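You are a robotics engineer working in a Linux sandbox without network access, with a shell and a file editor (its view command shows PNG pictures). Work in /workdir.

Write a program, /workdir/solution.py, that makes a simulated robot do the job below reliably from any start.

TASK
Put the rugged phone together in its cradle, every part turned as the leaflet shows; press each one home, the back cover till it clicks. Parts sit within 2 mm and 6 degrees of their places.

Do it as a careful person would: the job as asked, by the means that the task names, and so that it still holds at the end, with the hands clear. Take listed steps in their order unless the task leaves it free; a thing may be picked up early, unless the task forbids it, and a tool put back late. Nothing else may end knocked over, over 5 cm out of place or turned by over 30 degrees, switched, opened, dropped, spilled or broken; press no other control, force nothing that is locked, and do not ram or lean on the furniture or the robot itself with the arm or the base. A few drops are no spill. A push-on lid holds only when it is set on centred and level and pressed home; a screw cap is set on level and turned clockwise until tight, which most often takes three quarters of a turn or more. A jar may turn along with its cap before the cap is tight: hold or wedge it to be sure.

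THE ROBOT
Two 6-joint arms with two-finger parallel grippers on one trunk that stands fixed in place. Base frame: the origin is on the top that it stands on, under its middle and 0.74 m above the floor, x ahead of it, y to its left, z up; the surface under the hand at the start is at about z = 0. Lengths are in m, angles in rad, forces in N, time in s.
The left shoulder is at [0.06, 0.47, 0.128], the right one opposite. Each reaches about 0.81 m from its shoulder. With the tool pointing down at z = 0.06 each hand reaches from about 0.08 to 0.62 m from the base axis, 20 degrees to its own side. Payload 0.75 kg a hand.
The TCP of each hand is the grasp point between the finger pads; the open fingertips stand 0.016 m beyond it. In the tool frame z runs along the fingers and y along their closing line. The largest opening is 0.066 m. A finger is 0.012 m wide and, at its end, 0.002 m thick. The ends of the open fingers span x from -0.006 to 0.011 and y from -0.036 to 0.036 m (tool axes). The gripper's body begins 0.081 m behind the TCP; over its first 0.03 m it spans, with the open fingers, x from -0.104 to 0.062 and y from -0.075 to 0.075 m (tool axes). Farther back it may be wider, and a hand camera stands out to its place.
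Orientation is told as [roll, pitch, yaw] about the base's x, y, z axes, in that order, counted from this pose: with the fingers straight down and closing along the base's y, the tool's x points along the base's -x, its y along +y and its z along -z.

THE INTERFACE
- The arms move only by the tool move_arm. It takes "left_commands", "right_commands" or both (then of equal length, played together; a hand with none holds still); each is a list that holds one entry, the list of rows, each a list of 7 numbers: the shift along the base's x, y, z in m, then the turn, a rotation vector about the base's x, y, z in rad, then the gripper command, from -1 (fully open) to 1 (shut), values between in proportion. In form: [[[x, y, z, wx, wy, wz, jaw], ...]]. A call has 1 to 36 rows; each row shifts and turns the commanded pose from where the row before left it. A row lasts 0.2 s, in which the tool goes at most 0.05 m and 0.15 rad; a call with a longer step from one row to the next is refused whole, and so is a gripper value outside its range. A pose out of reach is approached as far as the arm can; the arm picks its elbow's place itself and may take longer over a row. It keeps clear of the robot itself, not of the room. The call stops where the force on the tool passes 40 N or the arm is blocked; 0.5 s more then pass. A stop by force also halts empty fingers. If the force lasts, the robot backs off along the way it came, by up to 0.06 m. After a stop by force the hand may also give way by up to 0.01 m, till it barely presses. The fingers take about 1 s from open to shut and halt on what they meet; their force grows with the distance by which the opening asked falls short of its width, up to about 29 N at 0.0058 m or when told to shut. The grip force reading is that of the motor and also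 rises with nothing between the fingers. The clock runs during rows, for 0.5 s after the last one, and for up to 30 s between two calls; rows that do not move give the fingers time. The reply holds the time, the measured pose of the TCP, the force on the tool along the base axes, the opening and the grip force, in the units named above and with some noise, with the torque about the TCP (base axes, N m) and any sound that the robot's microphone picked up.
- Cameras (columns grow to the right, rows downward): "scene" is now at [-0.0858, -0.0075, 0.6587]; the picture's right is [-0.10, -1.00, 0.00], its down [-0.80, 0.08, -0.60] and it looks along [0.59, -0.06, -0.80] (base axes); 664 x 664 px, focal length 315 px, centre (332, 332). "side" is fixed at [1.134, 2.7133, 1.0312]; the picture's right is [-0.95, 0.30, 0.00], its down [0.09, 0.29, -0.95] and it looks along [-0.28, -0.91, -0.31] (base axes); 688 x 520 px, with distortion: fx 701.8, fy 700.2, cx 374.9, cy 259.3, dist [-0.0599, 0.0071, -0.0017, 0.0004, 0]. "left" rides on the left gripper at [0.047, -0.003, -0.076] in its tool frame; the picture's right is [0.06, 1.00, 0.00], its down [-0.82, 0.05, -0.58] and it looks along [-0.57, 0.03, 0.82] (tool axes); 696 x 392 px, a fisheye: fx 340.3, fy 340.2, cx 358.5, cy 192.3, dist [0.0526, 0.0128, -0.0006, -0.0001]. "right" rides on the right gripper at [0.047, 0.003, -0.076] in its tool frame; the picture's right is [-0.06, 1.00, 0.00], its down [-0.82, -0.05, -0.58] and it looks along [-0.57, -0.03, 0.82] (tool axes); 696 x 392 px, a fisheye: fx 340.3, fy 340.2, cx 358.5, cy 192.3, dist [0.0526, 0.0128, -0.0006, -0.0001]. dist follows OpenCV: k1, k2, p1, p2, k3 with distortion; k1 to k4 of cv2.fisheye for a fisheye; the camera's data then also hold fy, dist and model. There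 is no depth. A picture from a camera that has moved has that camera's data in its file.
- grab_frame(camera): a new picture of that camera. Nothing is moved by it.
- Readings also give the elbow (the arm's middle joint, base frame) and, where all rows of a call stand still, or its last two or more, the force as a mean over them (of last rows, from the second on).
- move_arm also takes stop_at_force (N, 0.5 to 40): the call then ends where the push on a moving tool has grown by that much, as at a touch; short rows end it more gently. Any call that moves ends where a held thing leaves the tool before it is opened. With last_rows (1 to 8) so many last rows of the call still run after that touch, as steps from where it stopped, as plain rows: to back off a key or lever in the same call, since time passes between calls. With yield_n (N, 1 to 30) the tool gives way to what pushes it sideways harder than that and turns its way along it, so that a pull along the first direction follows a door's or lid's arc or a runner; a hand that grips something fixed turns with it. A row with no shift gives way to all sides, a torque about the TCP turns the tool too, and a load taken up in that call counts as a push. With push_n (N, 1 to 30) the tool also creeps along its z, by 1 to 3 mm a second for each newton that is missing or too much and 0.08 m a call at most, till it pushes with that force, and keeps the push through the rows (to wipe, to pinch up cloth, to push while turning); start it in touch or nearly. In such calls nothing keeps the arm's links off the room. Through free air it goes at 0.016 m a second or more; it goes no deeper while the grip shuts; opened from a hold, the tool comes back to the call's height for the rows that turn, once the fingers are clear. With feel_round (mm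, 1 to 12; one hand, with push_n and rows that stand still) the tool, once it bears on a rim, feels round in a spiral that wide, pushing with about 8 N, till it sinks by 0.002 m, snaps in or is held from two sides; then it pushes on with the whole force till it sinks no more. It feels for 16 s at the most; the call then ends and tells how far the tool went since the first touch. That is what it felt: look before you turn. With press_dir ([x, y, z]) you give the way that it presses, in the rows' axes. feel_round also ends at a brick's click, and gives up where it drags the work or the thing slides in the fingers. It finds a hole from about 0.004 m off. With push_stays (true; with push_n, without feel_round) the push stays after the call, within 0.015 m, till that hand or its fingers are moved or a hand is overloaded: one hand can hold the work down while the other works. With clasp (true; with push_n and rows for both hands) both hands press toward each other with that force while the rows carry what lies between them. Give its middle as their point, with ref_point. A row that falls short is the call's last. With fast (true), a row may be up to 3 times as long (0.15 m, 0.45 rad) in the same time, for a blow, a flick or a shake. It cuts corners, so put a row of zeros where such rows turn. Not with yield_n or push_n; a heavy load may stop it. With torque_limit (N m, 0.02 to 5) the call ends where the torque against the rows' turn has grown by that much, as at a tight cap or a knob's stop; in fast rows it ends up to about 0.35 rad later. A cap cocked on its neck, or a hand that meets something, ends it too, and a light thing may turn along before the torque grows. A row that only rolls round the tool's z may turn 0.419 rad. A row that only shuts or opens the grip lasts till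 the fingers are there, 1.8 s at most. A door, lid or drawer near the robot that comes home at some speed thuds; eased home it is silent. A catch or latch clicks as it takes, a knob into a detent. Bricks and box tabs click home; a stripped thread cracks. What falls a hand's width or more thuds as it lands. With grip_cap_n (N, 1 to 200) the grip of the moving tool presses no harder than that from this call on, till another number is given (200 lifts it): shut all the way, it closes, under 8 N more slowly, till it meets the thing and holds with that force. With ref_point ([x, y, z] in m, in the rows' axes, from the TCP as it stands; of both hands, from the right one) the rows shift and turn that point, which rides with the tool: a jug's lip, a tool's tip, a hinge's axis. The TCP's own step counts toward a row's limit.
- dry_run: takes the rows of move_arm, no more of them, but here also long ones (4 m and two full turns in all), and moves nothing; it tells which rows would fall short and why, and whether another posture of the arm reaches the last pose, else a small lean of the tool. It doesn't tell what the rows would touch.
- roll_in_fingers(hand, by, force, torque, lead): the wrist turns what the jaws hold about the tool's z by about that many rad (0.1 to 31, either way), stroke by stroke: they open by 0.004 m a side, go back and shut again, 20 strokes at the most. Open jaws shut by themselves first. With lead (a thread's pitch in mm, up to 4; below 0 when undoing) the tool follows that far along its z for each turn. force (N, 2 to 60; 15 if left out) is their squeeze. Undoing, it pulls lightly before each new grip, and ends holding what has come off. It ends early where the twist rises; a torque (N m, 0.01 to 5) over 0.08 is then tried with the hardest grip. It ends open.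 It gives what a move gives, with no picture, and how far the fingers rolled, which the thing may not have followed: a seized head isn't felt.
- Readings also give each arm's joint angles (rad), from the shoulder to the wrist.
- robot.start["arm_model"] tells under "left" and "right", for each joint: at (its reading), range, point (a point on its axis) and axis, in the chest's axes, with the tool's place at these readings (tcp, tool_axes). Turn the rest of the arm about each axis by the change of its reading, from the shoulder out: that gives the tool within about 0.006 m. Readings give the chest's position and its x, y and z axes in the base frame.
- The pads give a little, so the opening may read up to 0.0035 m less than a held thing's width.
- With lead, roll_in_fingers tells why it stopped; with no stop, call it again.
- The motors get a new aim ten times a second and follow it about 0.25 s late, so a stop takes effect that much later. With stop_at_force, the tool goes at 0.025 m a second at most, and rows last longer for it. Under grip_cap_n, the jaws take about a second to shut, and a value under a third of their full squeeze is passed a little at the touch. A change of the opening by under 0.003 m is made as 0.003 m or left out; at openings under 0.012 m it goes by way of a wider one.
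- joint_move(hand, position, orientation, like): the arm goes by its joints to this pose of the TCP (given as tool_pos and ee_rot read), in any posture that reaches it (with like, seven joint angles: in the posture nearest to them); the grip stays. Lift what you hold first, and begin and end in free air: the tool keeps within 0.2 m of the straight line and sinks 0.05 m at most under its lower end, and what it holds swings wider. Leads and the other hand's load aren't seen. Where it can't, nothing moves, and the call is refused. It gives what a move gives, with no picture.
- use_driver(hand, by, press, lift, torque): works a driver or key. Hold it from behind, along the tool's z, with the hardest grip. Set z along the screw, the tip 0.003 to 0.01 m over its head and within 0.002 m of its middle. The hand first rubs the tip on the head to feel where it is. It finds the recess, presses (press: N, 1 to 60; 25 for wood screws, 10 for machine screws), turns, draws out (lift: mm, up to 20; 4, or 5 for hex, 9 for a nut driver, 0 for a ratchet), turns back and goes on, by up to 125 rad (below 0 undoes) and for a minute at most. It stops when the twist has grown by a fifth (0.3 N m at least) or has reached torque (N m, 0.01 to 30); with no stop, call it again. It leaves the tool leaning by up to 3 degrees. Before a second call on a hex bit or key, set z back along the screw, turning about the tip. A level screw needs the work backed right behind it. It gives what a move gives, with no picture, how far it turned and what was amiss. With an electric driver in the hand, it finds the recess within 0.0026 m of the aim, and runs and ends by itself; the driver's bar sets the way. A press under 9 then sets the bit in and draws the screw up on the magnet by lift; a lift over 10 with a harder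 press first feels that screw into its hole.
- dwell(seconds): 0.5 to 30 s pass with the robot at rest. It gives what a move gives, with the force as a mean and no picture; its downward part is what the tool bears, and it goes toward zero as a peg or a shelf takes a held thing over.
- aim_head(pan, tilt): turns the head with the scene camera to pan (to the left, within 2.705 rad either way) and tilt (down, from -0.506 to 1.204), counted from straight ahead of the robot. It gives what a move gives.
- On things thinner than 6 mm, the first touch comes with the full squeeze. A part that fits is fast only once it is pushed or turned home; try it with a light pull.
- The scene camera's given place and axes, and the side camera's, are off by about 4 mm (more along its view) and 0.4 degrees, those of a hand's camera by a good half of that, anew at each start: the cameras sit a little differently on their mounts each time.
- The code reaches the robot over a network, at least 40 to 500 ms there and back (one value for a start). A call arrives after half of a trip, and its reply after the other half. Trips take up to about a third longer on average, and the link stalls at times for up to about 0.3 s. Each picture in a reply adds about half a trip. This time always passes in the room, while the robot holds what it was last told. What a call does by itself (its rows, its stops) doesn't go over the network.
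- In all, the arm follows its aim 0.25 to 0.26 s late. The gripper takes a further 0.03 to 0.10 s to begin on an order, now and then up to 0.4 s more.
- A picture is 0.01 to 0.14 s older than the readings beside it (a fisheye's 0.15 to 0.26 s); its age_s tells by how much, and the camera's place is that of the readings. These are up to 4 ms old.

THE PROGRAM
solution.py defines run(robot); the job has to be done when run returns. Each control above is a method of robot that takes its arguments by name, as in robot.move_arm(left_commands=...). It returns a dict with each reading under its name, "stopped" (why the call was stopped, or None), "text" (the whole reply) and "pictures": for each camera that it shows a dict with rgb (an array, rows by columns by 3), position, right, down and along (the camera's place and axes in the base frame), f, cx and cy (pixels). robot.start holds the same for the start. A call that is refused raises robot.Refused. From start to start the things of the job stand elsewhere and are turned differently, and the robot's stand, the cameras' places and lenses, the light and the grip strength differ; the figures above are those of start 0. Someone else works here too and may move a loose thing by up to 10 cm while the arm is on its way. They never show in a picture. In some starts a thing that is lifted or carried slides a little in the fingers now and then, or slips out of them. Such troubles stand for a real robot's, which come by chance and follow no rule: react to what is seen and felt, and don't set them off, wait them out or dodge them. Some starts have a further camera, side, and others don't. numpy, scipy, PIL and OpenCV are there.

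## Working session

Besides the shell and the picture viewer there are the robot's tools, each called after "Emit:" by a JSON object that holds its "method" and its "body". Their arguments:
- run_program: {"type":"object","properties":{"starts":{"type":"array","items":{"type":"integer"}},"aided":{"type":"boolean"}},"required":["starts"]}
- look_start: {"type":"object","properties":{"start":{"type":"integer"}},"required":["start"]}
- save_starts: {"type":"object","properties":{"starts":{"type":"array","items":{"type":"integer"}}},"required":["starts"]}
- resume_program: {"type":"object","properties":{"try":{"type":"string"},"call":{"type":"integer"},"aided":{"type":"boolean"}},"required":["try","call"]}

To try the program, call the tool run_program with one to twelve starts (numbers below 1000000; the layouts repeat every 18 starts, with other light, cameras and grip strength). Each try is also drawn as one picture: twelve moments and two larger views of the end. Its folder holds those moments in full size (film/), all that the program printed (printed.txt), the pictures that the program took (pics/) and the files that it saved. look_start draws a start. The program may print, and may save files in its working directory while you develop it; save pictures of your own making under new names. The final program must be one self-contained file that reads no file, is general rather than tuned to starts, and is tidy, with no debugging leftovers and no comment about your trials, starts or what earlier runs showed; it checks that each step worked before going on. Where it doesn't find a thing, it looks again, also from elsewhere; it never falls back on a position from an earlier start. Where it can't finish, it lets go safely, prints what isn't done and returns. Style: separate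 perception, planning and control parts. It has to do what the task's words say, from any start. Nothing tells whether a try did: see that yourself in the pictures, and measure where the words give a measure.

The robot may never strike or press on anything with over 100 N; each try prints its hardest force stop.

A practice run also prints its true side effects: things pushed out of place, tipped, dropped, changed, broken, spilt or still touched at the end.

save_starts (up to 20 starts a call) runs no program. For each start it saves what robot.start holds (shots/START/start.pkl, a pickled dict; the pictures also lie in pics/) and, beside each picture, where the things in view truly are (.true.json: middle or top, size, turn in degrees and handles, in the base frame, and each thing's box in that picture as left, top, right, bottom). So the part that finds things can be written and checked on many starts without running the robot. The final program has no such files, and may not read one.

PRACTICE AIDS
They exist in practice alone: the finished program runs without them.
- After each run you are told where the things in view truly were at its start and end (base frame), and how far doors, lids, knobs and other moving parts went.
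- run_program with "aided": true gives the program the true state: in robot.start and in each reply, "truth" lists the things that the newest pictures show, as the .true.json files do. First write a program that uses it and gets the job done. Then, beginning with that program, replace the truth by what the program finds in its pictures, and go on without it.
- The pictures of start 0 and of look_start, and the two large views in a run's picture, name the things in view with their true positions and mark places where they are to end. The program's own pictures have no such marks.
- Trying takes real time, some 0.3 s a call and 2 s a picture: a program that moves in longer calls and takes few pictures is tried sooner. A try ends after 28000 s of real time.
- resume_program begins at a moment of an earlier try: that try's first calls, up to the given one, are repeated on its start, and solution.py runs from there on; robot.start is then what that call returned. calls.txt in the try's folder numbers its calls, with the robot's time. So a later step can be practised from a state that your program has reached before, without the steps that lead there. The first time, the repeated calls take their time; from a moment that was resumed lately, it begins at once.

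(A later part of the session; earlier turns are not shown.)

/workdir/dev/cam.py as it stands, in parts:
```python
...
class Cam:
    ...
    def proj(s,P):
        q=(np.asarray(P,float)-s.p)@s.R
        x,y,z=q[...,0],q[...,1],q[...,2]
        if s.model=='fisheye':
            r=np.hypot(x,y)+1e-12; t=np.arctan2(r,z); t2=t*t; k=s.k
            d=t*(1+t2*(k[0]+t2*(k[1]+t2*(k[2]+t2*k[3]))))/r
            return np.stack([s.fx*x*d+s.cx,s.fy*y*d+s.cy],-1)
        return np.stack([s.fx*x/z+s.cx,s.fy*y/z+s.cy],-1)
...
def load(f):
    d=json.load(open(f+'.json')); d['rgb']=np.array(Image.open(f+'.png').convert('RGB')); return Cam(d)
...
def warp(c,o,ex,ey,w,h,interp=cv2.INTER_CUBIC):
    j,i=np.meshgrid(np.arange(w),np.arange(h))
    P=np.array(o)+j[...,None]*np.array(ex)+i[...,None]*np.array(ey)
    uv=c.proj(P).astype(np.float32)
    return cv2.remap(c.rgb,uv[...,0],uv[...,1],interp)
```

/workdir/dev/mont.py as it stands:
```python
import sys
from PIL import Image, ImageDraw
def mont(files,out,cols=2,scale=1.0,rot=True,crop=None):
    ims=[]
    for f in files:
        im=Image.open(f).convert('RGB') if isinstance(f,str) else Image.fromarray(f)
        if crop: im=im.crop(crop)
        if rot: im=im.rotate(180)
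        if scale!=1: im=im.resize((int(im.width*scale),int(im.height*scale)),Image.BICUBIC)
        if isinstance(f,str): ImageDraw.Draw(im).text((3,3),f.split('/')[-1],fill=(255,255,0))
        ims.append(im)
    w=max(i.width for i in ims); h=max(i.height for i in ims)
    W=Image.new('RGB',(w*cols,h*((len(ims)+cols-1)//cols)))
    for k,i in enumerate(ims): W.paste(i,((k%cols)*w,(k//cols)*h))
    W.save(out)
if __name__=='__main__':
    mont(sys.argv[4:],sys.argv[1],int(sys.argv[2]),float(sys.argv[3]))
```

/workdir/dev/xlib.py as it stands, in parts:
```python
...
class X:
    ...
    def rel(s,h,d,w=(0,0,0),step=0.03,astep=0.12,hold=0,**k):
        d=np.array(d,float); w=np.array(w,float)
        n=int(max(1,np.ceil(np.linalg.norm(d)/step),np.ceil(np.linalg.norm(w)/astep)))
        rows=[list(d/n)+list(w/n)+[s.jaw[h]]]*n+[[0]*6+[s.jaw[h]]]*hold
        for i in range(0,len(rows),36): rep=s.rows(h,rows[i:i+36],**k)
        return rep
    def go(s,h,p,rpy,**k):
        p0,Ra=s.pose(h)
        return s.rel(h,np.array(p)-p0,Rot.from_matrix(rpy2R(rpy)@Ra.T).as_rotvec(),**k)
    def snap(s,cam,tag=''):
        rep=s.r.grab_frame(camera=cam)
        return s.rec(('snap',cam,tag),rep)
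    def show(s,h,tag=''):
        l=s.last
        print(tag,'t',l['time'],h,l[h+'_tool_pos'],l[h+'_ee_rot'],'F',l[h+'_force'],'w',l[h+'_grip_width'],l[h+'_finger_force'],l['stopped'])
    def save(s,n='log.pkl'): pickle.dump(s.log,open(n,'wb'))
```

View /workdir/pics/a.png

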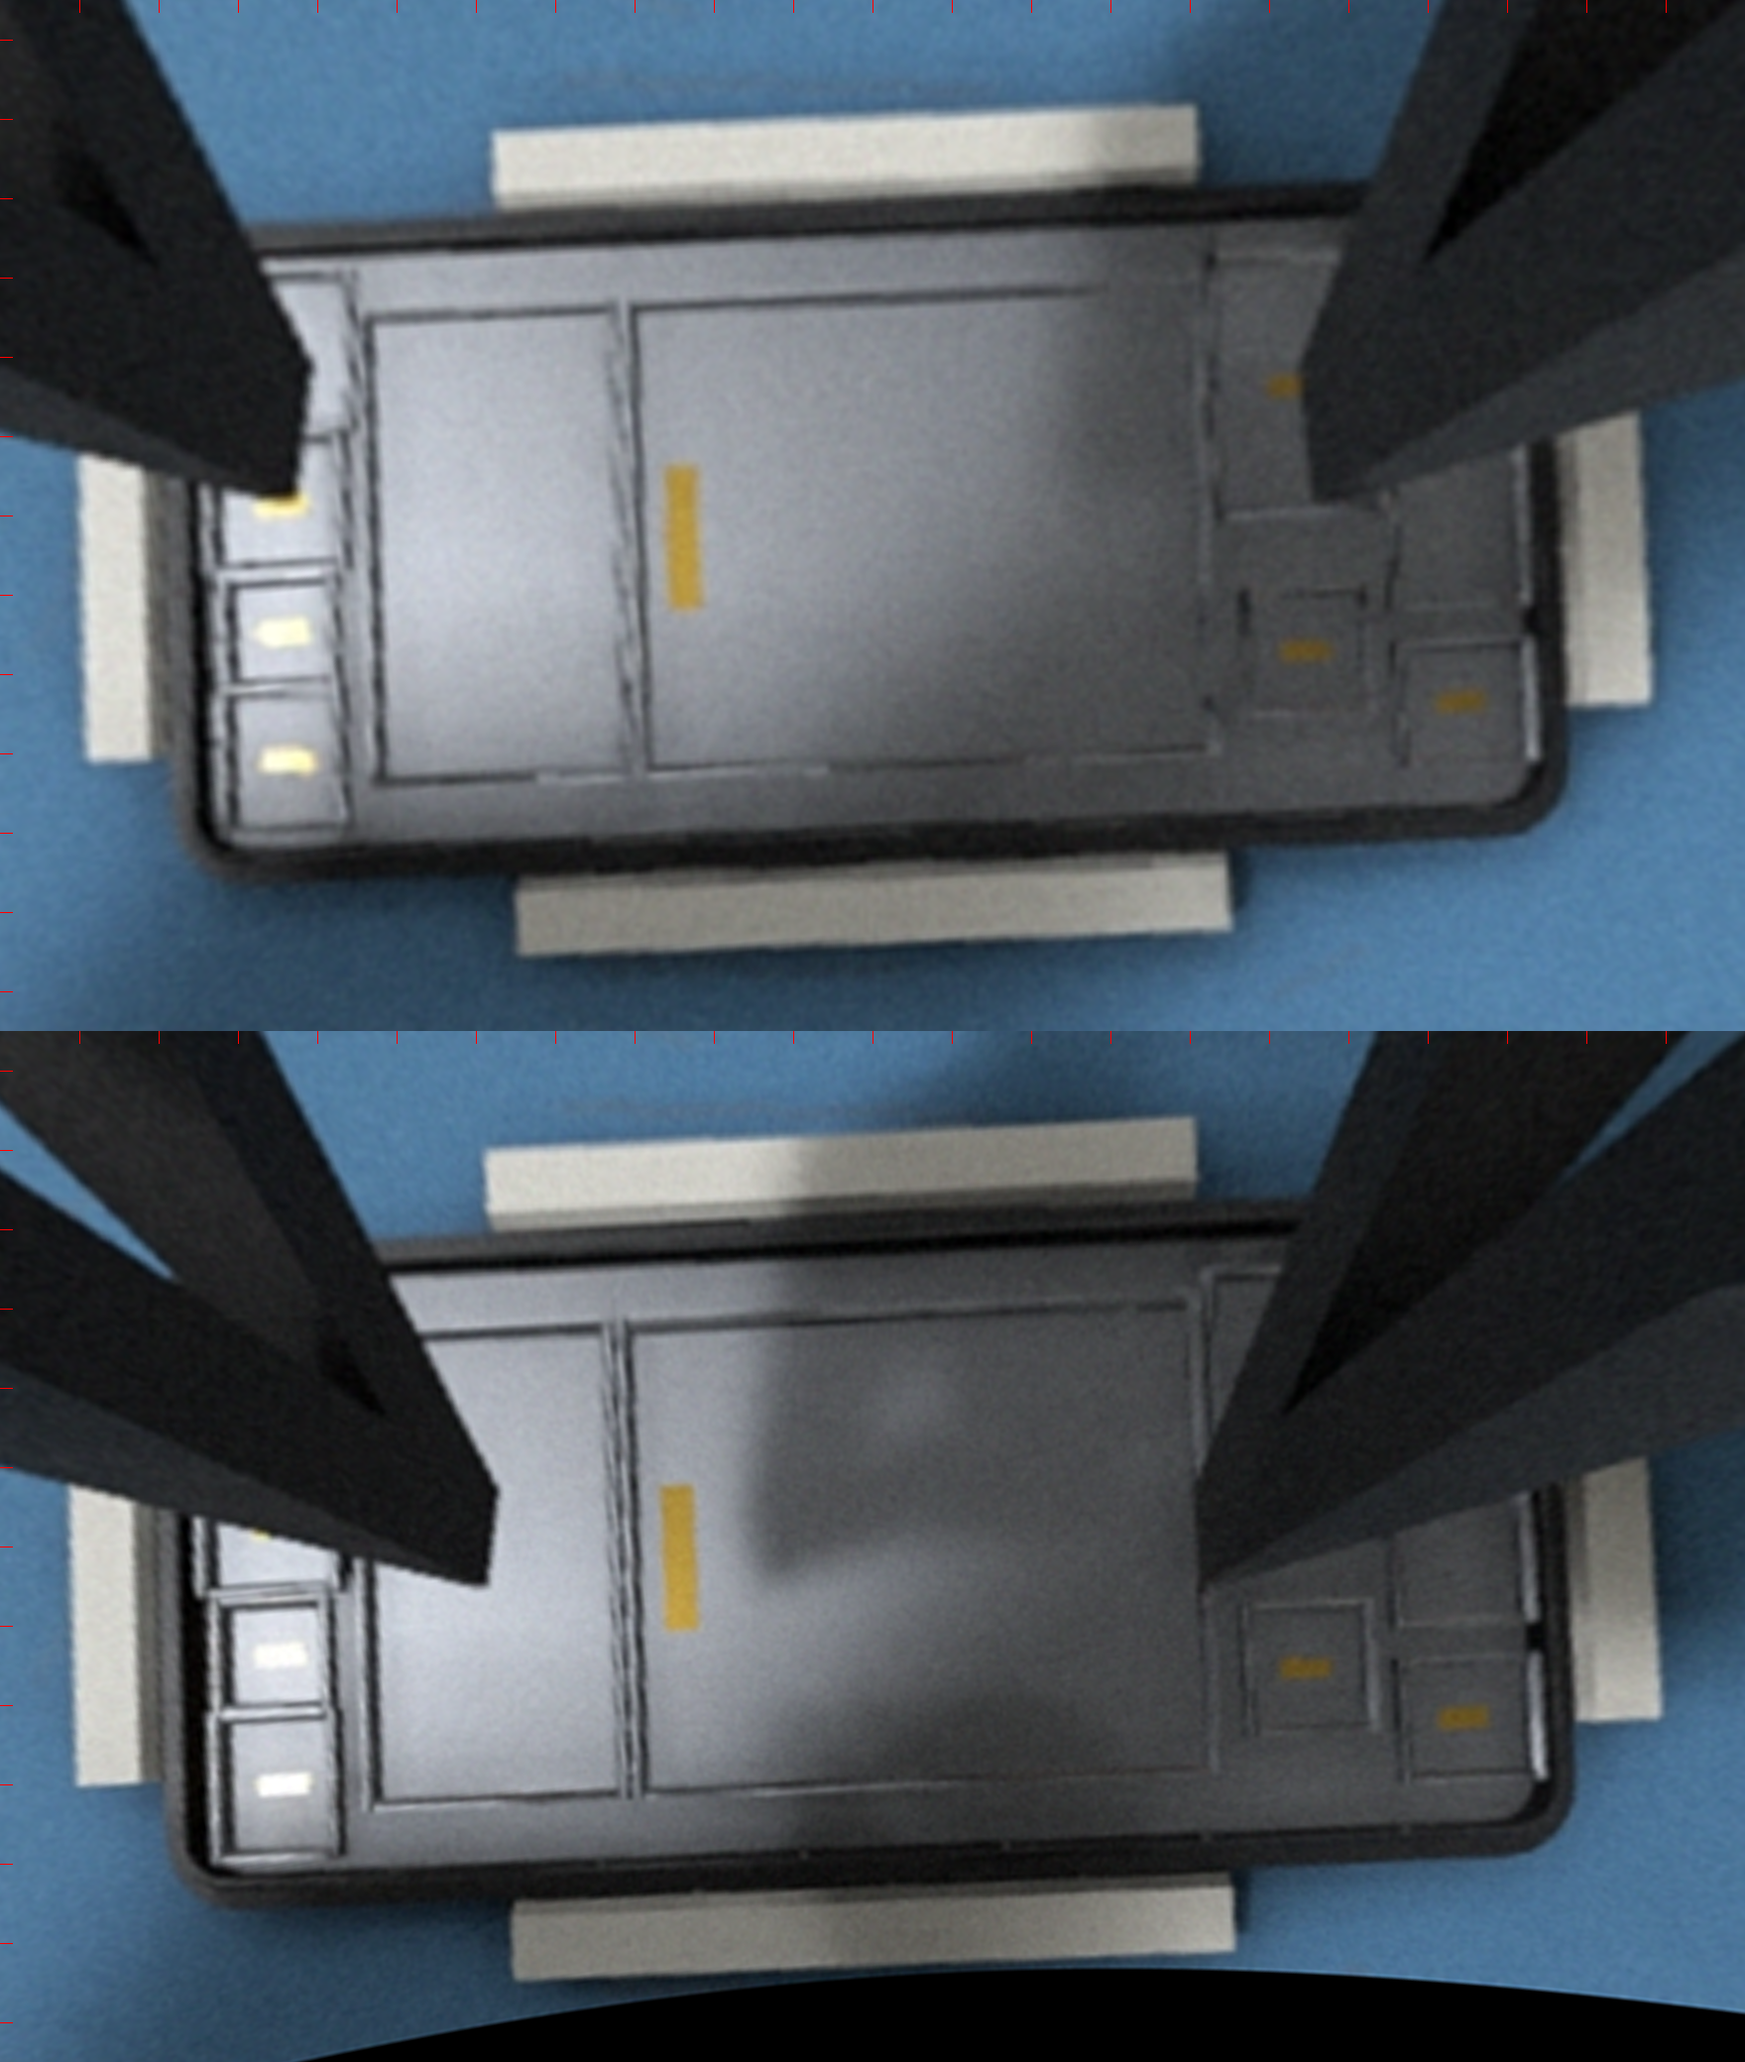

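```bash
cd /workdir/dev; cat > ba.py <<'EOF'
import numpy as np, cv2, copy, pickle
from cam import *
from scipy.spatial.transform import Rotation as Rot
from scipy.optimize import least_squares
from scipy.ndimage import map_coordinates, gaussian_filter1d
# frame coords in mm: u right, v away, z above table
RF=np.array([[0,1,0],[-1,0,0],[0,0,1.]])   # base = RF@frame
def toframe(c,origin):
    c=copy.copy(c); c.p=RF.T@(c.p-np.array([origin[0],origin[1],0]))*1000; c.R=RF.T@c.R; return c
def moved(c,x,piv=np.array([0,0,15.])):
    c=copy.copy(c); Q=Rot.from_rotvec(np.array(x[3:6])/100).as_matrix(); c.p=Q@(c.p-piv)+piv+x[:3]; c.R=Q@c.R; return c
P0=dict(la=43.,lv0=42.,lv1=50.,sa=20.5,su0=87.,su1=95.,bz=18.,fu=86.,fv=41.,fz=18.,fr=8.,pz=13.5,
 m_u=-73,m_v=27,w_u=-73,w_v=7,f_u=-73,f_v=-10,e_u=-73,e_v=-25.5,s_u=53,s_v=16,c_u=53,c_v=-17,h_u=73,h_v=10,k_u=73,k_v=-24,b_u=-24,b_v=0,pw=3.,ph=1.25,bw=2.,bh=9.)
def seg(a,b,n,out,kind,m=0.12):
    a=np.array(a,float);b=np.array(b,float); t=np.linspace(m,1-m,n)[:,None]
    return [(p,(b-a)/np.linalg.norm(b-a),np.array(out,float),kind) for p in a+(b-a)*t]
def model(P,cp):
    S=[]
    bars=[(-P['la'],P['la'],P['lv0'],P['lv1']),(-P['la'],P['la'],-P['lv1'],-P['lv0']),(P['su0'],P['su1'],-P['sa'],P['sa']),(-P['su1'],-P['su0'],-P['sa'],P['sa'])]
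    for i,(u0,u1,v0,v1) in enumerate(bars):
        for j,(a,b,o) in enumerate([((u0,v1),(u1,v1),(0,1,0)),((u0,v0),(u1,v0),(0,-1,0)),((u1,v0),(u1,v1),(1,0,0)),((u0,v0),(u0,v1),(-1,0,0))]):
            long=(i<2)==(j<2); n=(30 if i<2 else 15) if long else 3
            A0=np.array([*a,0]); vis=(cp-A0)@np.array(o)>0
            inner=(j==(i^1))
            S+=seg((*a,P['bz']),(*b,P['bz']),n,o,'crease' if vis else ('inner' if inner else 'bar'),0.05 if long else 0.25)
            if vis and not inner and (cp-A0)@np.array(o)>30: S+=seg((*a,10),(*b,10),n,o,'foot',0.05 if long else 0.25)
    for sg in (1,-1):
        for s2 in (1,-1):
            z=P['fz'] if cp[1]*sg<41 else 10
            S+=seg((s2*50,sg*P['fv'],z),(s2*76,sg*P['fv'],z),10,(0,sg,0),'frame',0)
            z=P['fz'] if cp[0]*sg<86 else 10
            S+=seg((sg*P['fu'],s2*26,z),(sg*P['fu'],s2*32,z),3,(sg,0,0),'frame',0)
    for k in 'mwfeschkb':
        u,v=P[k+'_u'],P[k+'_v']; w,h=(P['bw'],P['bh']) if k=='b' else (P['pw'],P['ph'])
        for sg in (1,-1):
            S+=seg((u-w,v+sg*h,P['pz']),(u+w,v+sg*h,P['pz']),1 if k=='b' else 3,(0,sg,0),'pad',0.5 if k=='b' else .25)
            S+=seg((u+sg*w,v-h,P['pz']),(u+sg*w,v+h,P['pz']),8 if k=='b' else 1,(sg,0,0),'pad',.15 if k=='b' else .5)
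    return np.array([s[0] for s in S]),np.array([s[1] for s in S]),np.array([s[2] for s in S]),np.array([s[3] for s in S])
def measure(c,M,rng):
    X,T,O,K=M
    p=c.proj(X); t=c.proj(X+T*.1)-p; t/=np.linalg.norm(t,axis=1)[:,None]; n=np.c_[t[:,1],-t[:,0]]
    n*=np.sign(((c.proj(X+O*.1)-p)*n).sum(1))[:,None]
    s=np.arange(-rng-4,rng+4.01,.25); a=np.array([-1.,0,1])
    q=p[:,None,None]+n[:,None,None]*s[None,:,None,None]+t[:,None,None]*a[None,None,:,None]
    im=c.rgb.astype(np.float32)
    prof=np.stack([map_coordinates(im[...,k],[q[...,1],q[...,0]],order=1,cval=np.nan) for k in range(3)],-1).mean(2)
    g=gaussian_filter1d(prof,2.5,axis=1,order=1)*4
    lum=-g.mean(-1); chroma=g[...,2]-g[...,0]
    sc=np.where(np.isin(K,['bar'])[:,None],-g[...,0],lum)
    sc=np.where((K=='pad')[:,None],chroma,sc); sc=np.where((K=='frame')[:,None],g[...,2],sc); sc=np.where((K=='foot')[:,None],chroma,sc)
    sc=np.nan_to_num(sc); sc[:,:16]=0; sc[:,-16:]=0
    i=sc.argmax(1); r=np.arange(len(i)); y0,y1,y2=sc[r,i-1],sc[r,i],sc[r,np.minimum(i+1,len(s)-1)]
    d=s[i]+.25*.5*(y0-y2)/(y0-2*y1+y2-1e-9)
    ci=prof[r,np.maximum(i-10,0)]; co=prof[r,np.minimum(i+10,len(s)-1)]
    blue=co[:,2]>1.3*co[:,0]+3
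    ok=(y1>5)&(i>16)&(i<len(s)-17)&np.isfinite(prof).all((1,2))
    ok&=np.where(K=='bar',blue&(ci[:,0]>80),True)&np.where(K=='foot',blue&(ci[:,0]>45),True)&np.where(K=='frame',blue,True)&np.where(np.isin(K,['crease','inner']),(ci[:,0]>80)&(co[:,0]>45)&~blue,True)&np.where(K=='pad',co[:,0]>45,True)
    return p+n*d[:,None],n,ok
def fitpose(c,P,rngs=(14,8,4,2.5,2),use=('bar','frame','pad','crease')):
    for rng in rngs:
        M=model(P,c.p); q,n,ok=measure(c,M,rng); ok&=np.isin(M[3],use if rng<5 else ['bar','frame'])
        f=lambda x: np.r_[((moved(c,x).proj(M[0][ok])-q[ok])*n[ok]).sum(1),x*0.02]
        r=least_squares(f,np.zeros(6),loss='soft_l1' if rng>5 else 'cauchy',f_scale=rng/6); c=moved(c,r.x)
    return c,np.median(abs(r.fun)),ok.sum()
if __name__=='__main__':
    F=['/workdir/runs/004_start0/pics/%s_left'%n for n in '167 170 173 177 180 183 187 190'.split()]+['/workdir/runs/003_start0/pics/%s_left'%n for n in '023 026 028 030'.split()]
    C0=[toframe(load(f),(0.31,0.02)) for f in F]
    P=dict(P0); C=[]
    for c in C0:
        c1,e,n=fitpose(c,P,(18,14,8,6,6)); C.append(c1); print(np.round(c1.p-c.p,1),np.round(Rot.from_matrix(c1.R@c.R.T).as_rotvec(degrees=True),2),e,n)
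    keys=[k for k in P if k not in('fu','fr','fz')]
    for rng in (7,5,3,2.5,2):
        cps=[c.p for c in C]; Ms=[model(P,cp) for cp in cps]; meas=[measure(c,M,rng) for c,M in zip(C,Ms)]
        def f(x):
            Q=dict(P); Q.update({k:P[k]+x[i] for i,k in enumerate(keys)}); o=[]
            for j,c in enumerate(C):
                q,n,ok=meas[j]; X=model(Q,cps[j])[0]
                o.append(((moved(c,x[len(keys)+6*j:][:6]).proj(X[ok])-q[ok])*n[ok]).sum(1))
            return np.concatenate(o+[x*0.01])
        r=least_squares(f,np.zeros(len(keys)+6*len(C)),loss='cauchy',f_scale=rng/7,max_nfev=12)
        P.update({k:P[k]+r.x[i] for i,k in enumerate(keys)}); C=[moved(c,r.x[len(keys)+6*j:][:6]) for j,c in enumerate(C)]
        print(rng,np.median(abs(r.fun)),{k:round(float(v),2) for k,v in P.items()},flush=True)
    for c,c1 in zip(C0,C): print(np.round(c1.p-c.p,1),np.round(Rot.from_matrix(c1.R@c.R.T).as_rotvec(degrees=True),2))
    pickle.dump((P,C),open('ba.pkl','wb'))
EOF
time python3 ba.py
```

```text
[ 3.2 -0.8 -1.8] [ 0.75  0.81 -2.88] 0.7563832613419377 104
[ 1.9 -2.9 -2.7] [ 1.42  0.4  -2.47] 0.23883109626866994 98
[ 0.8 -3.3 -3. ] [ 1.29  0.22 -1.85] 0.5812295535572615 117
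[-1.5 -8.5 -3.1] [ 4.33 -0.33 -1.43] 0.7799618495373944 65
[-1.1 -0.1 -1.7] [ 1.18  0.12 -2.65] 0.4815275702222136 89
[0.7 1.  1.3] [ 0.54  1.12 -2.92] 0.5703580747619926 103
[ 6.  -8.9 -4.8] [ 4.21  2.16 -3.46] 0.324301342041315 59
[ 2.7 -0.6 -3.2] [ 0.78  0.51 -2.17] 0.4378847227235072 136
[ 2.1  1.1 -2.3] [ 0.61  0.85 -2.36] 0.5046243515569033 92
[ 4.4 -3.6 -3.2] [ 1.2   0.86 -1.53] 0.23783113890192664 82
[-1.4 -5.8 -4.3] [ 3.31  0.15 -4.79] 0.6964343875367687 70
[10.4  2.5 -6.3] [ 0.57  3.31 -1.3 ] 0.6725768330809155 74
7 0.15134309856887862 {'la': 43.49, 'lv0': 42.82, 'lv1': 50.78, 'sa': 24.59, 'su0': 88.16, 'su1': 95.93, 'bz': 19.26, 'fu': 86.0, 'fv': 41.0, 'fz': 18.0, 'fr': 8.0, 'pz': 16.37, 'm_u': -72.21, 'm_v': 25.1, 'w_u': -72.22, 'w_v': 6.06, 'f_u': -72.28, 'f_v': -9.92, 'e_u': -72.29, 'e_v': -25.91, 's_u': 54.65, 's_v': 16.07, 'c_u': 54.69, 'c_v': -17.01, 'h_u': 73.77, 'h_v': 10.05, 'k_u': 73.68, 'k_v': -24.06, 'b_u': -22.12, 'b_v': -0.03, 'pw': 3.04, 'ph': 1.23, 'bw': 1.97, 'bh': 9.03}
5 0.12380007428765583 {'la': 43.44, 'lv0': 42.88, 'lv1': 50.69, 'sa': 25.08, 'su0': 88.05, 'su1': 95.8, 'bz': 19.47, 'fu': 86.0, 'fv': 41.0, 'fz': 18.0, 'fr': 8.0, 'pz': 16.58, 'm_u': -72.13, 'm_v': 25.03, 'w_u': -72.13, 'w_v': 6.0, 'f_u': -72.18, 'f_v': -9.98, 'e_u': -72.14, 'e_v': -26.0, 's_u': 54.58, 's_v': 16.04, 'c_u': 54.61, 'c_v': -17.02, 'h_u': 73.67, 'h_v': 10.03, 'k_u': 73.59, 'k_v': -24.03, 'b_u': -22.05, 'b_v': -0.02, 'pw': 3.02, 'ph': 1.22, 'bw': 1.97, 'bh': 8.97}
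3 0.11079606654680757 {'la': 43.41, 'lv0': 42.94, 'lv1': 50.63, 'sa': 25.06, 'su0': 87.99, 'su1': 95.73, 'bz': 19.54, 'fu': 86.0, 'fv': 40.99, 'fz': 18.0, 'fr': 8.0, 'pz': 16.67, 'm_u': -72.07, 'm_v': 25.0, 'w_u': -72.07, 'w_v': 5.97, 'f_u': -72.13, 'f_v': -10.0, 'e_u': -72.05, 'e_v': -26.0, 's_u': 54.52, 's_v': 16.01, 'c_u': 54.56, 'c_v': -17.01, 'h_u': 73.6, 'h_v': 10.01, 'k_u': 73.53, 'k_v': -24.02, 'b_u': -22.03, 'b_v': -0.02, 'pw': 3.01, 'ph': 1.21, 'bw': 1.97, 'bh': 8.96}
2.5 0.10943570770041584 {'la': 43.39, 'lv0': 42.93, 'lv1': 50.61, 'sa': 25.05, 'su0': 87.96, 'su1': 95.7, 'bz': 19.58, 'fu': 86.0, 'fv': 40.99, 'fz': 18.0, 'fr': 8.0, 'pz': 16.72, 'm_u': -72.04, 'm_v': 24.98, 'w_u': -72.04, 'w_v': 5.96, 'f_u': -72.1, 'f_v': -10.01, 'e_u': -72.01, 'e_v': -26.0, 's_u': 54.49, 's_v': 16.0, 'c_u': 54.53, 'c_v': -17.01, 'h_u': 73.57, 'h_v': 10.01, 'k_u': 73.5, 'k_v': -24.01, 'b_u': -22.03, 'b_v': -0.02, 'pw': 3.01, 'ph': 1.21, 'bw': 1.96, 'bh': 8.95}
2 0.10968470912610666 {'la': 43.39, 'lv0': 42.92, 'lv1': 50.6, 'sa': 25.04, 'su0': 87.94, 'su1': 95.68, 'bz': 19.6, 'fu': 86.0, 'fv': 40.98, 'fz': 18.0, 'fr': 8.0, 'pz': 16.75, 'm_u': -72.02, 'm_v': 24.97, 'w_u': -72.02, 'w_v': 5.95, 'f_u': -72.09, 'f_v': -10.02, 'e_u': -71.98, 'e_v': -26.0, 's_u': 54.47, 's_v': 15.99, 'c_u': 54.51, 'c_v': -17.01, 'h_u': 73.55, 'h_v': 10.0, 'k_u': 73.48, 'k_v': -24.01, 'b_u': -22.02, 'b_v': -0.02, 'pw': 3.01, 'ph': 1.21, 'bw': 1.96, 'bh': 8.95}
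[ 2.  -2.1  0.1] [ 1.18  0.51 -2.7 ]
[ 2.2 -2.6 -0.3] [ 1.36  0.5  -2.47]
[ 2.  -3.8 -0.9] [ 1.36  0.48 -1.88]
[ 0.5 -1.7  1.4] [ 1.37  0.69 -2.27]
[ 0.4 -0.7  1.6] [ 1.29  0.75 -2.56]
[ 0.6 -0.2  1.8] [ 1.14  0.85 -2.78]
[ 4.3  0.2 -0.3] [ 1.05  1.33 -2.59]
[ 2.7 -2.1 -0.3] [ 1.18  0.5  -2.16]
[ 2.4 -2.5  0. ] [ 1.53  0.94 -2.31]
[ 3.  -3.1 -0.5] [ 1.15  0.48 -1.72]
[ 2.2 -2.   0.3] [ 1.32  0.98 -2.75]
[ 2.7 -2.4 -0.3] [ 1.43  0.96 -2.33]
real	1m33.310s
user	1m36.672s
sys	0m0.247s
```

```bash
cd /workdir/dev; python3 -c "
from ba import *
from mont import mont
P,C=pickle.load(open('ba.pkl','rb'))
ims=[]
for j,u0 in [(0,-100),(5,-100),(2,30),(3,30)]:
    c=C[j]; print(c.p)
    im=warp(c,[u0,45,16.75],[1/11,0,0],[0,-1/11,0],770,990)
    im=np.clip(im*1.5,0,255).astype(np.uint8)
    for k in range(0,91,5):
        cv2.line(im,(k*11,0),(k*11,12),(255,0,0),1); cv2.line(im,(0,k*11),(12,k*11),(255,0,0),1)
        if k%10==5: cv2.putText(im,str(45-k),(14,k*11+4),0,.45,(255,255,0))
        else: cv2.putText(im,str(u0+k),(k*11-8,26),0,.45,(255,255,0))
    ims.append(im)
mont(ims,'/workdir/pics/a.png',2,1,rot=False)
"
```

```text
[-47.4813375  -24.92145245 150.85221979]
[-102.21559876  -16.07880333  133.15722579]
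[ 59.10202536 -26.65504622 154.2338746 ]
[ 15.29901709 -17.50140882 132.05283636]
```

View /workdir/pics/a.png

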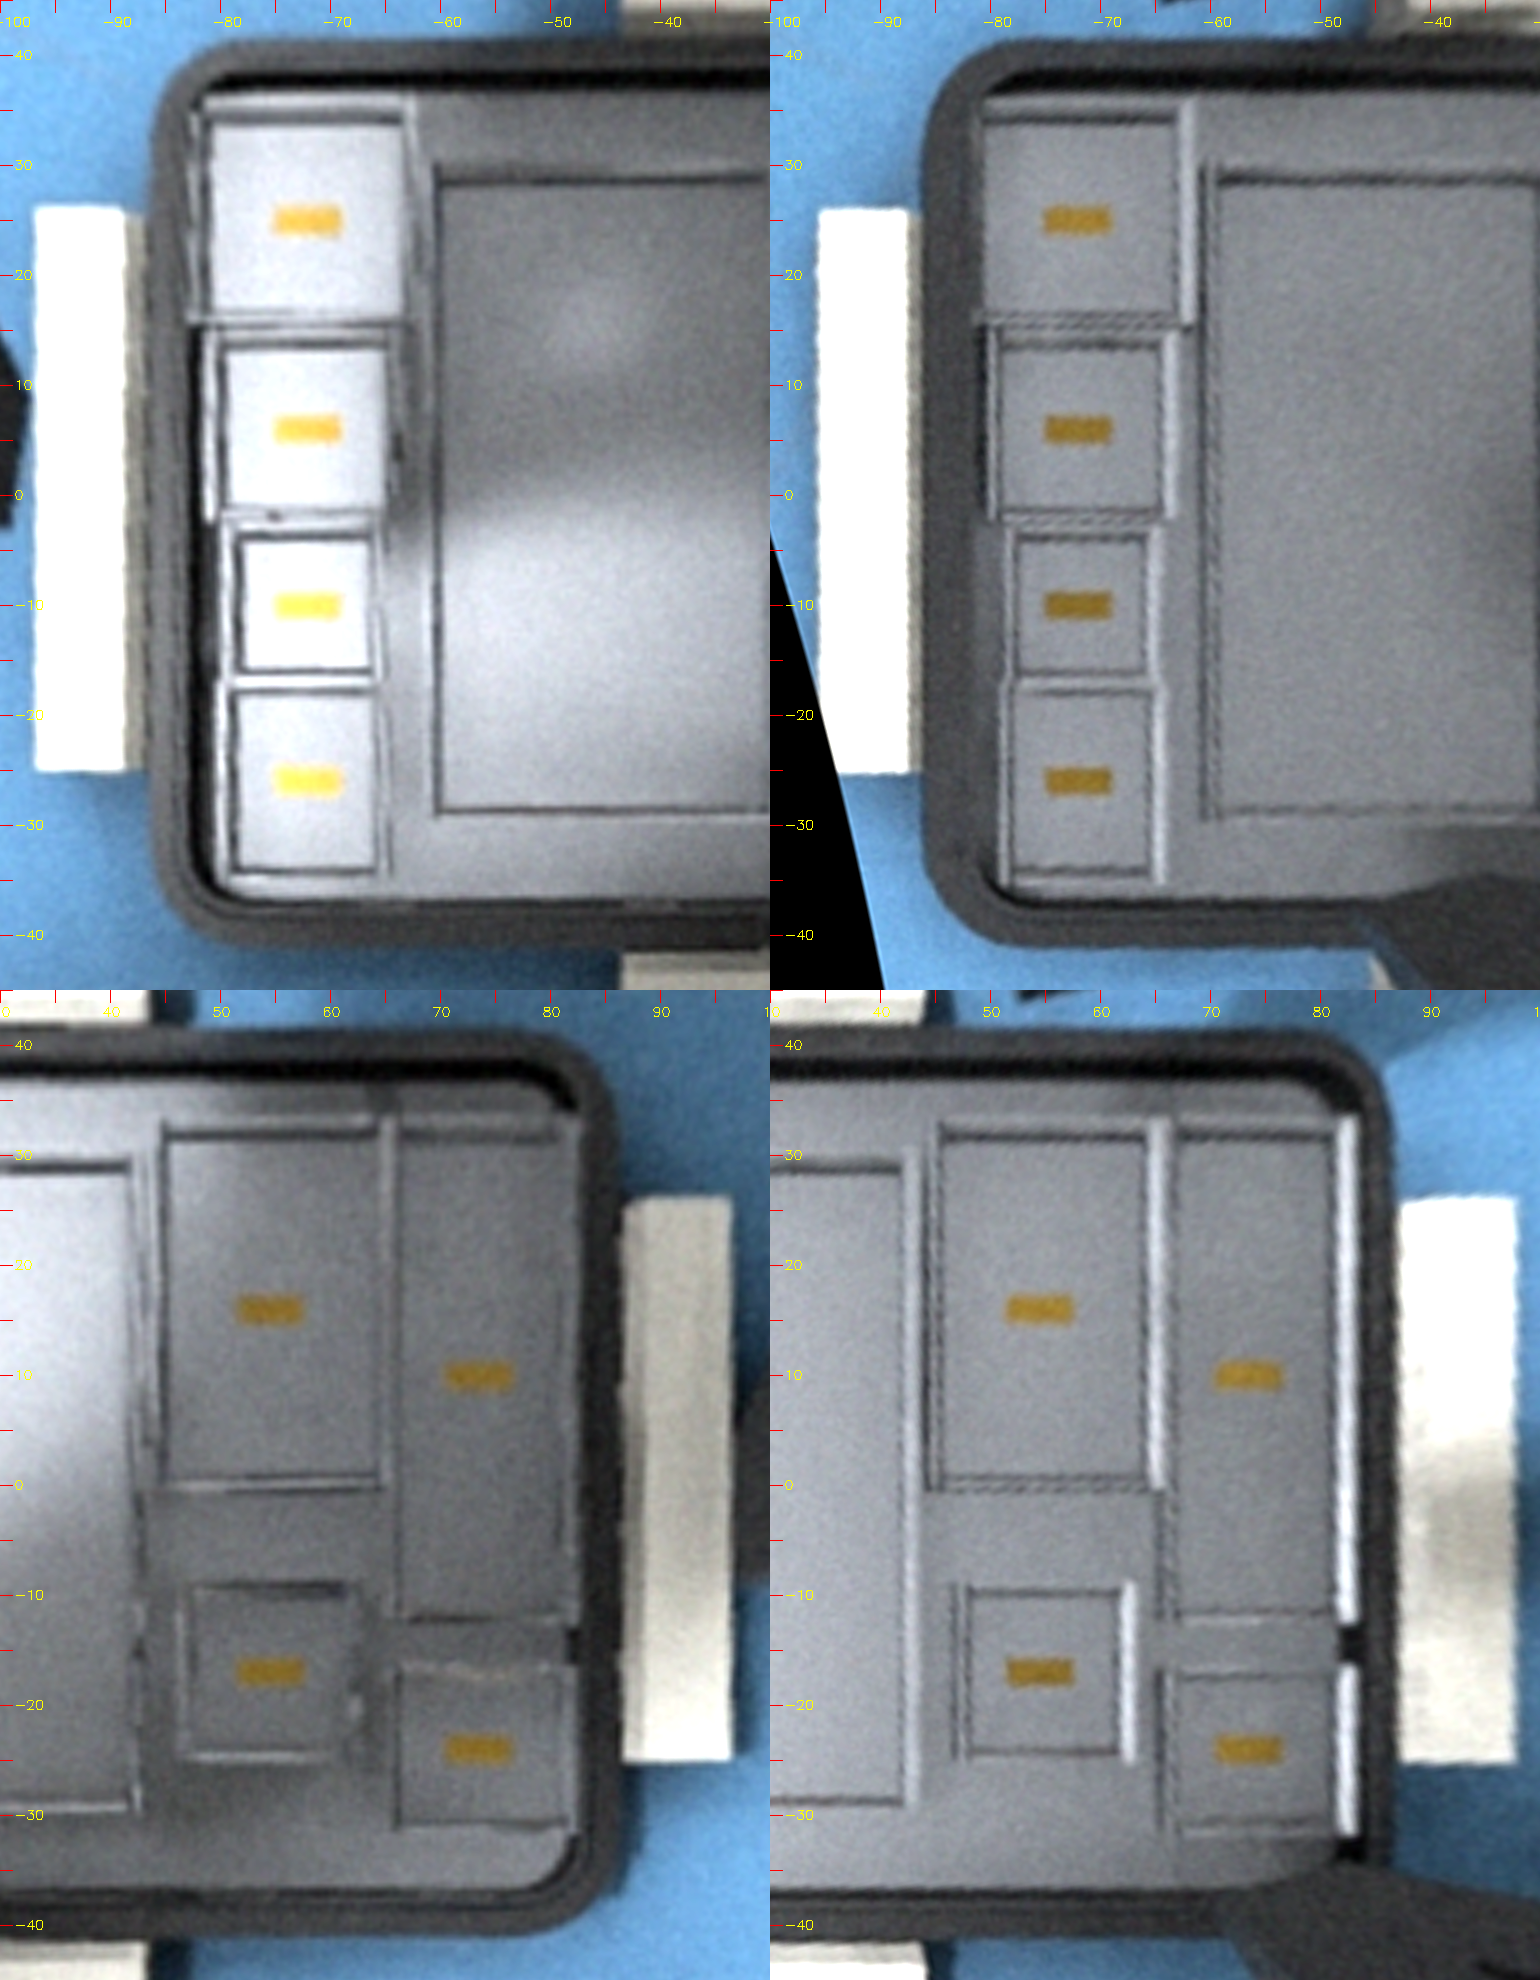

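```bash
cd /workdir
cat > dev/e3.py <<'EOF'
def run(robot):
    x=X(robot); h='left'
    try:
        x.rel('right',[-0.03,-0.22,0.05])
        x.go(h,(0.31,0.06,0.10),(0,0,0))
        x.go(h,(0.31,0.06,0.07),(0,0,0),hold=2); x.show(h)
        for ax in (2,0,1):
            for sg,n in ((1,12),(-1,20),(1,14),(-1,6)):
                for i in range(n):
                    d=np.zeros(3); d[ax]=sg*0.001
                    x.rel(h,d)
                    if ax!=0 and i%4==3: x.snap(h)
        for k in range(3): x.rel(h,[0,0,0]); x.show(h)
        for ax in (0,1,2):
            for sg,n in ((1,6),(-1,12),(1,6)):
                for i in range(n):
                    d=np.zeros(3); d[ax]=sg*0.005
                    x.rel(h,[0,0,0],d)
                x.snap(h)
    finally:
        x.save()
EOF
cat dev/xlib.py dev/e3.py > solution.py
```

```text
(no output)
```

Emit:
{"method": "run_program", "body": {"starts": [0]}}

```text
start 0: the program ran to its end; ended at 240 s after 267 calls; force stops 0; side effects: none; picture: runs/005_start0/film.png
truly, at the start (base frame, m): phone main board middle [0.43, 0.185, 0.02], turned -82.0 degrees; earpiece middle [0.295, 0.245, 0.021], turned -15.0 degrees; earphone socket middle [0.27, -0.14, 0.021], turned -76.0 degrees; loudspeaker middle [0.34, -0.13, 0.021], turned -20.0 degrees; coin motor middle [0.43, -0.075, 0.021], turned -90.0 degrees; rugged battery middle [0.44, -0.005, 0.021], turned -85.0 degrees; shield can middle [0.455, 0.115, 0.02], turned -100.0 degrees; card reader middle [0.43, 0.065, 0.02], turned -78.0 degrees; storage module middle [0.45, 0.245, 0.02], turned -10.0 degrees; main camera middle [0.33, 0.17, 0.022], turned -75.0 degrees; wide camera middle [0.37, 0.235, 0.022], turned -102.0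 degrees; front camera middle [0.265, 0.18, 0.021], turned -70.0 degrees; charging board middle [0.435, -0.135, 0.021], turned -100.0 degrees; back cover middle [0.332, -0.258, 0.02], turned -179.0 degrees; phone frame middle [0.31, 0.02, 0.014], turned -90.0 degrees; phone work board middle [0.355, 0.02, 0.009], turned -90.0 degrees
truly, at the end (base frame, m): phone main board middle [0.43, 0.185, 0.02], turned -82.0 degrees; earpiece middle [0.295, 0.245, 0.021], turned -15.0 degrees; earphone socket middle [0.27, -0.14, 0.021], turned -76.0 degrees; loudspeaker middle [0.34, -0.13, 0.021], turned -20.0 degrees; coin motor middle [0.43, -0.075, 0.021], turned -90.0 degrees; rugged battery middle [0.44, -0.005, 0.021], turned -85.0 degrees; shield can middle [0.455, 0.115, 0.02], turned -100.0 degrees; card reader middle [0.43, 0.065, 0.02], turned -78.0 degrees; storage module middle [0.45, 0.245, 0.02], turned -10.0 degrees; main camera middle [0.33, 0.17, 0.022], turned -75.0 degrees; wide camera middle [0.37, 0.235, 0.022], turned -102.0 degrees; front camera middle [0.265, 0.18, 0.021], turned -70.0 degrees; charging board middle [0.435, -0.135, 0.021], turned -100.0 degrees; back cover middle [0.332, -0.258, 0.02], turned -179.0 degrees; phone frame middle [0.31, 0.02, 0.014], turned -90.0 degrees; phone work board middle [0.355, 0.02, 0.009], turned -90.0 degrees
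 t 6.2 left [0.3092, 0.0592, 0.0706] [-0.002, 0.0, 0.003] F [-1.6, 2.1, 0.9] w 0.066 0.1 None
 t 165.3 left [0.3084, 0.0621, 0.0663] [0.009, 0.003, 0.002] F [-0.9, 2.5, -1.3] w 0.066 0.1 None
 t 166.3 left [0.3084, 0.062, 0.0665] [0.009, 0.003, 0.002] F [-0.7, 3.2, -1.1] w 0.066 0.1 None
 t 167.2 left [0.3085, 0.0618, 0.0666] [0.009, 0.003, 0.002] F [-1.0, 2.3, -0.2] w 0.066 0.0 None
```

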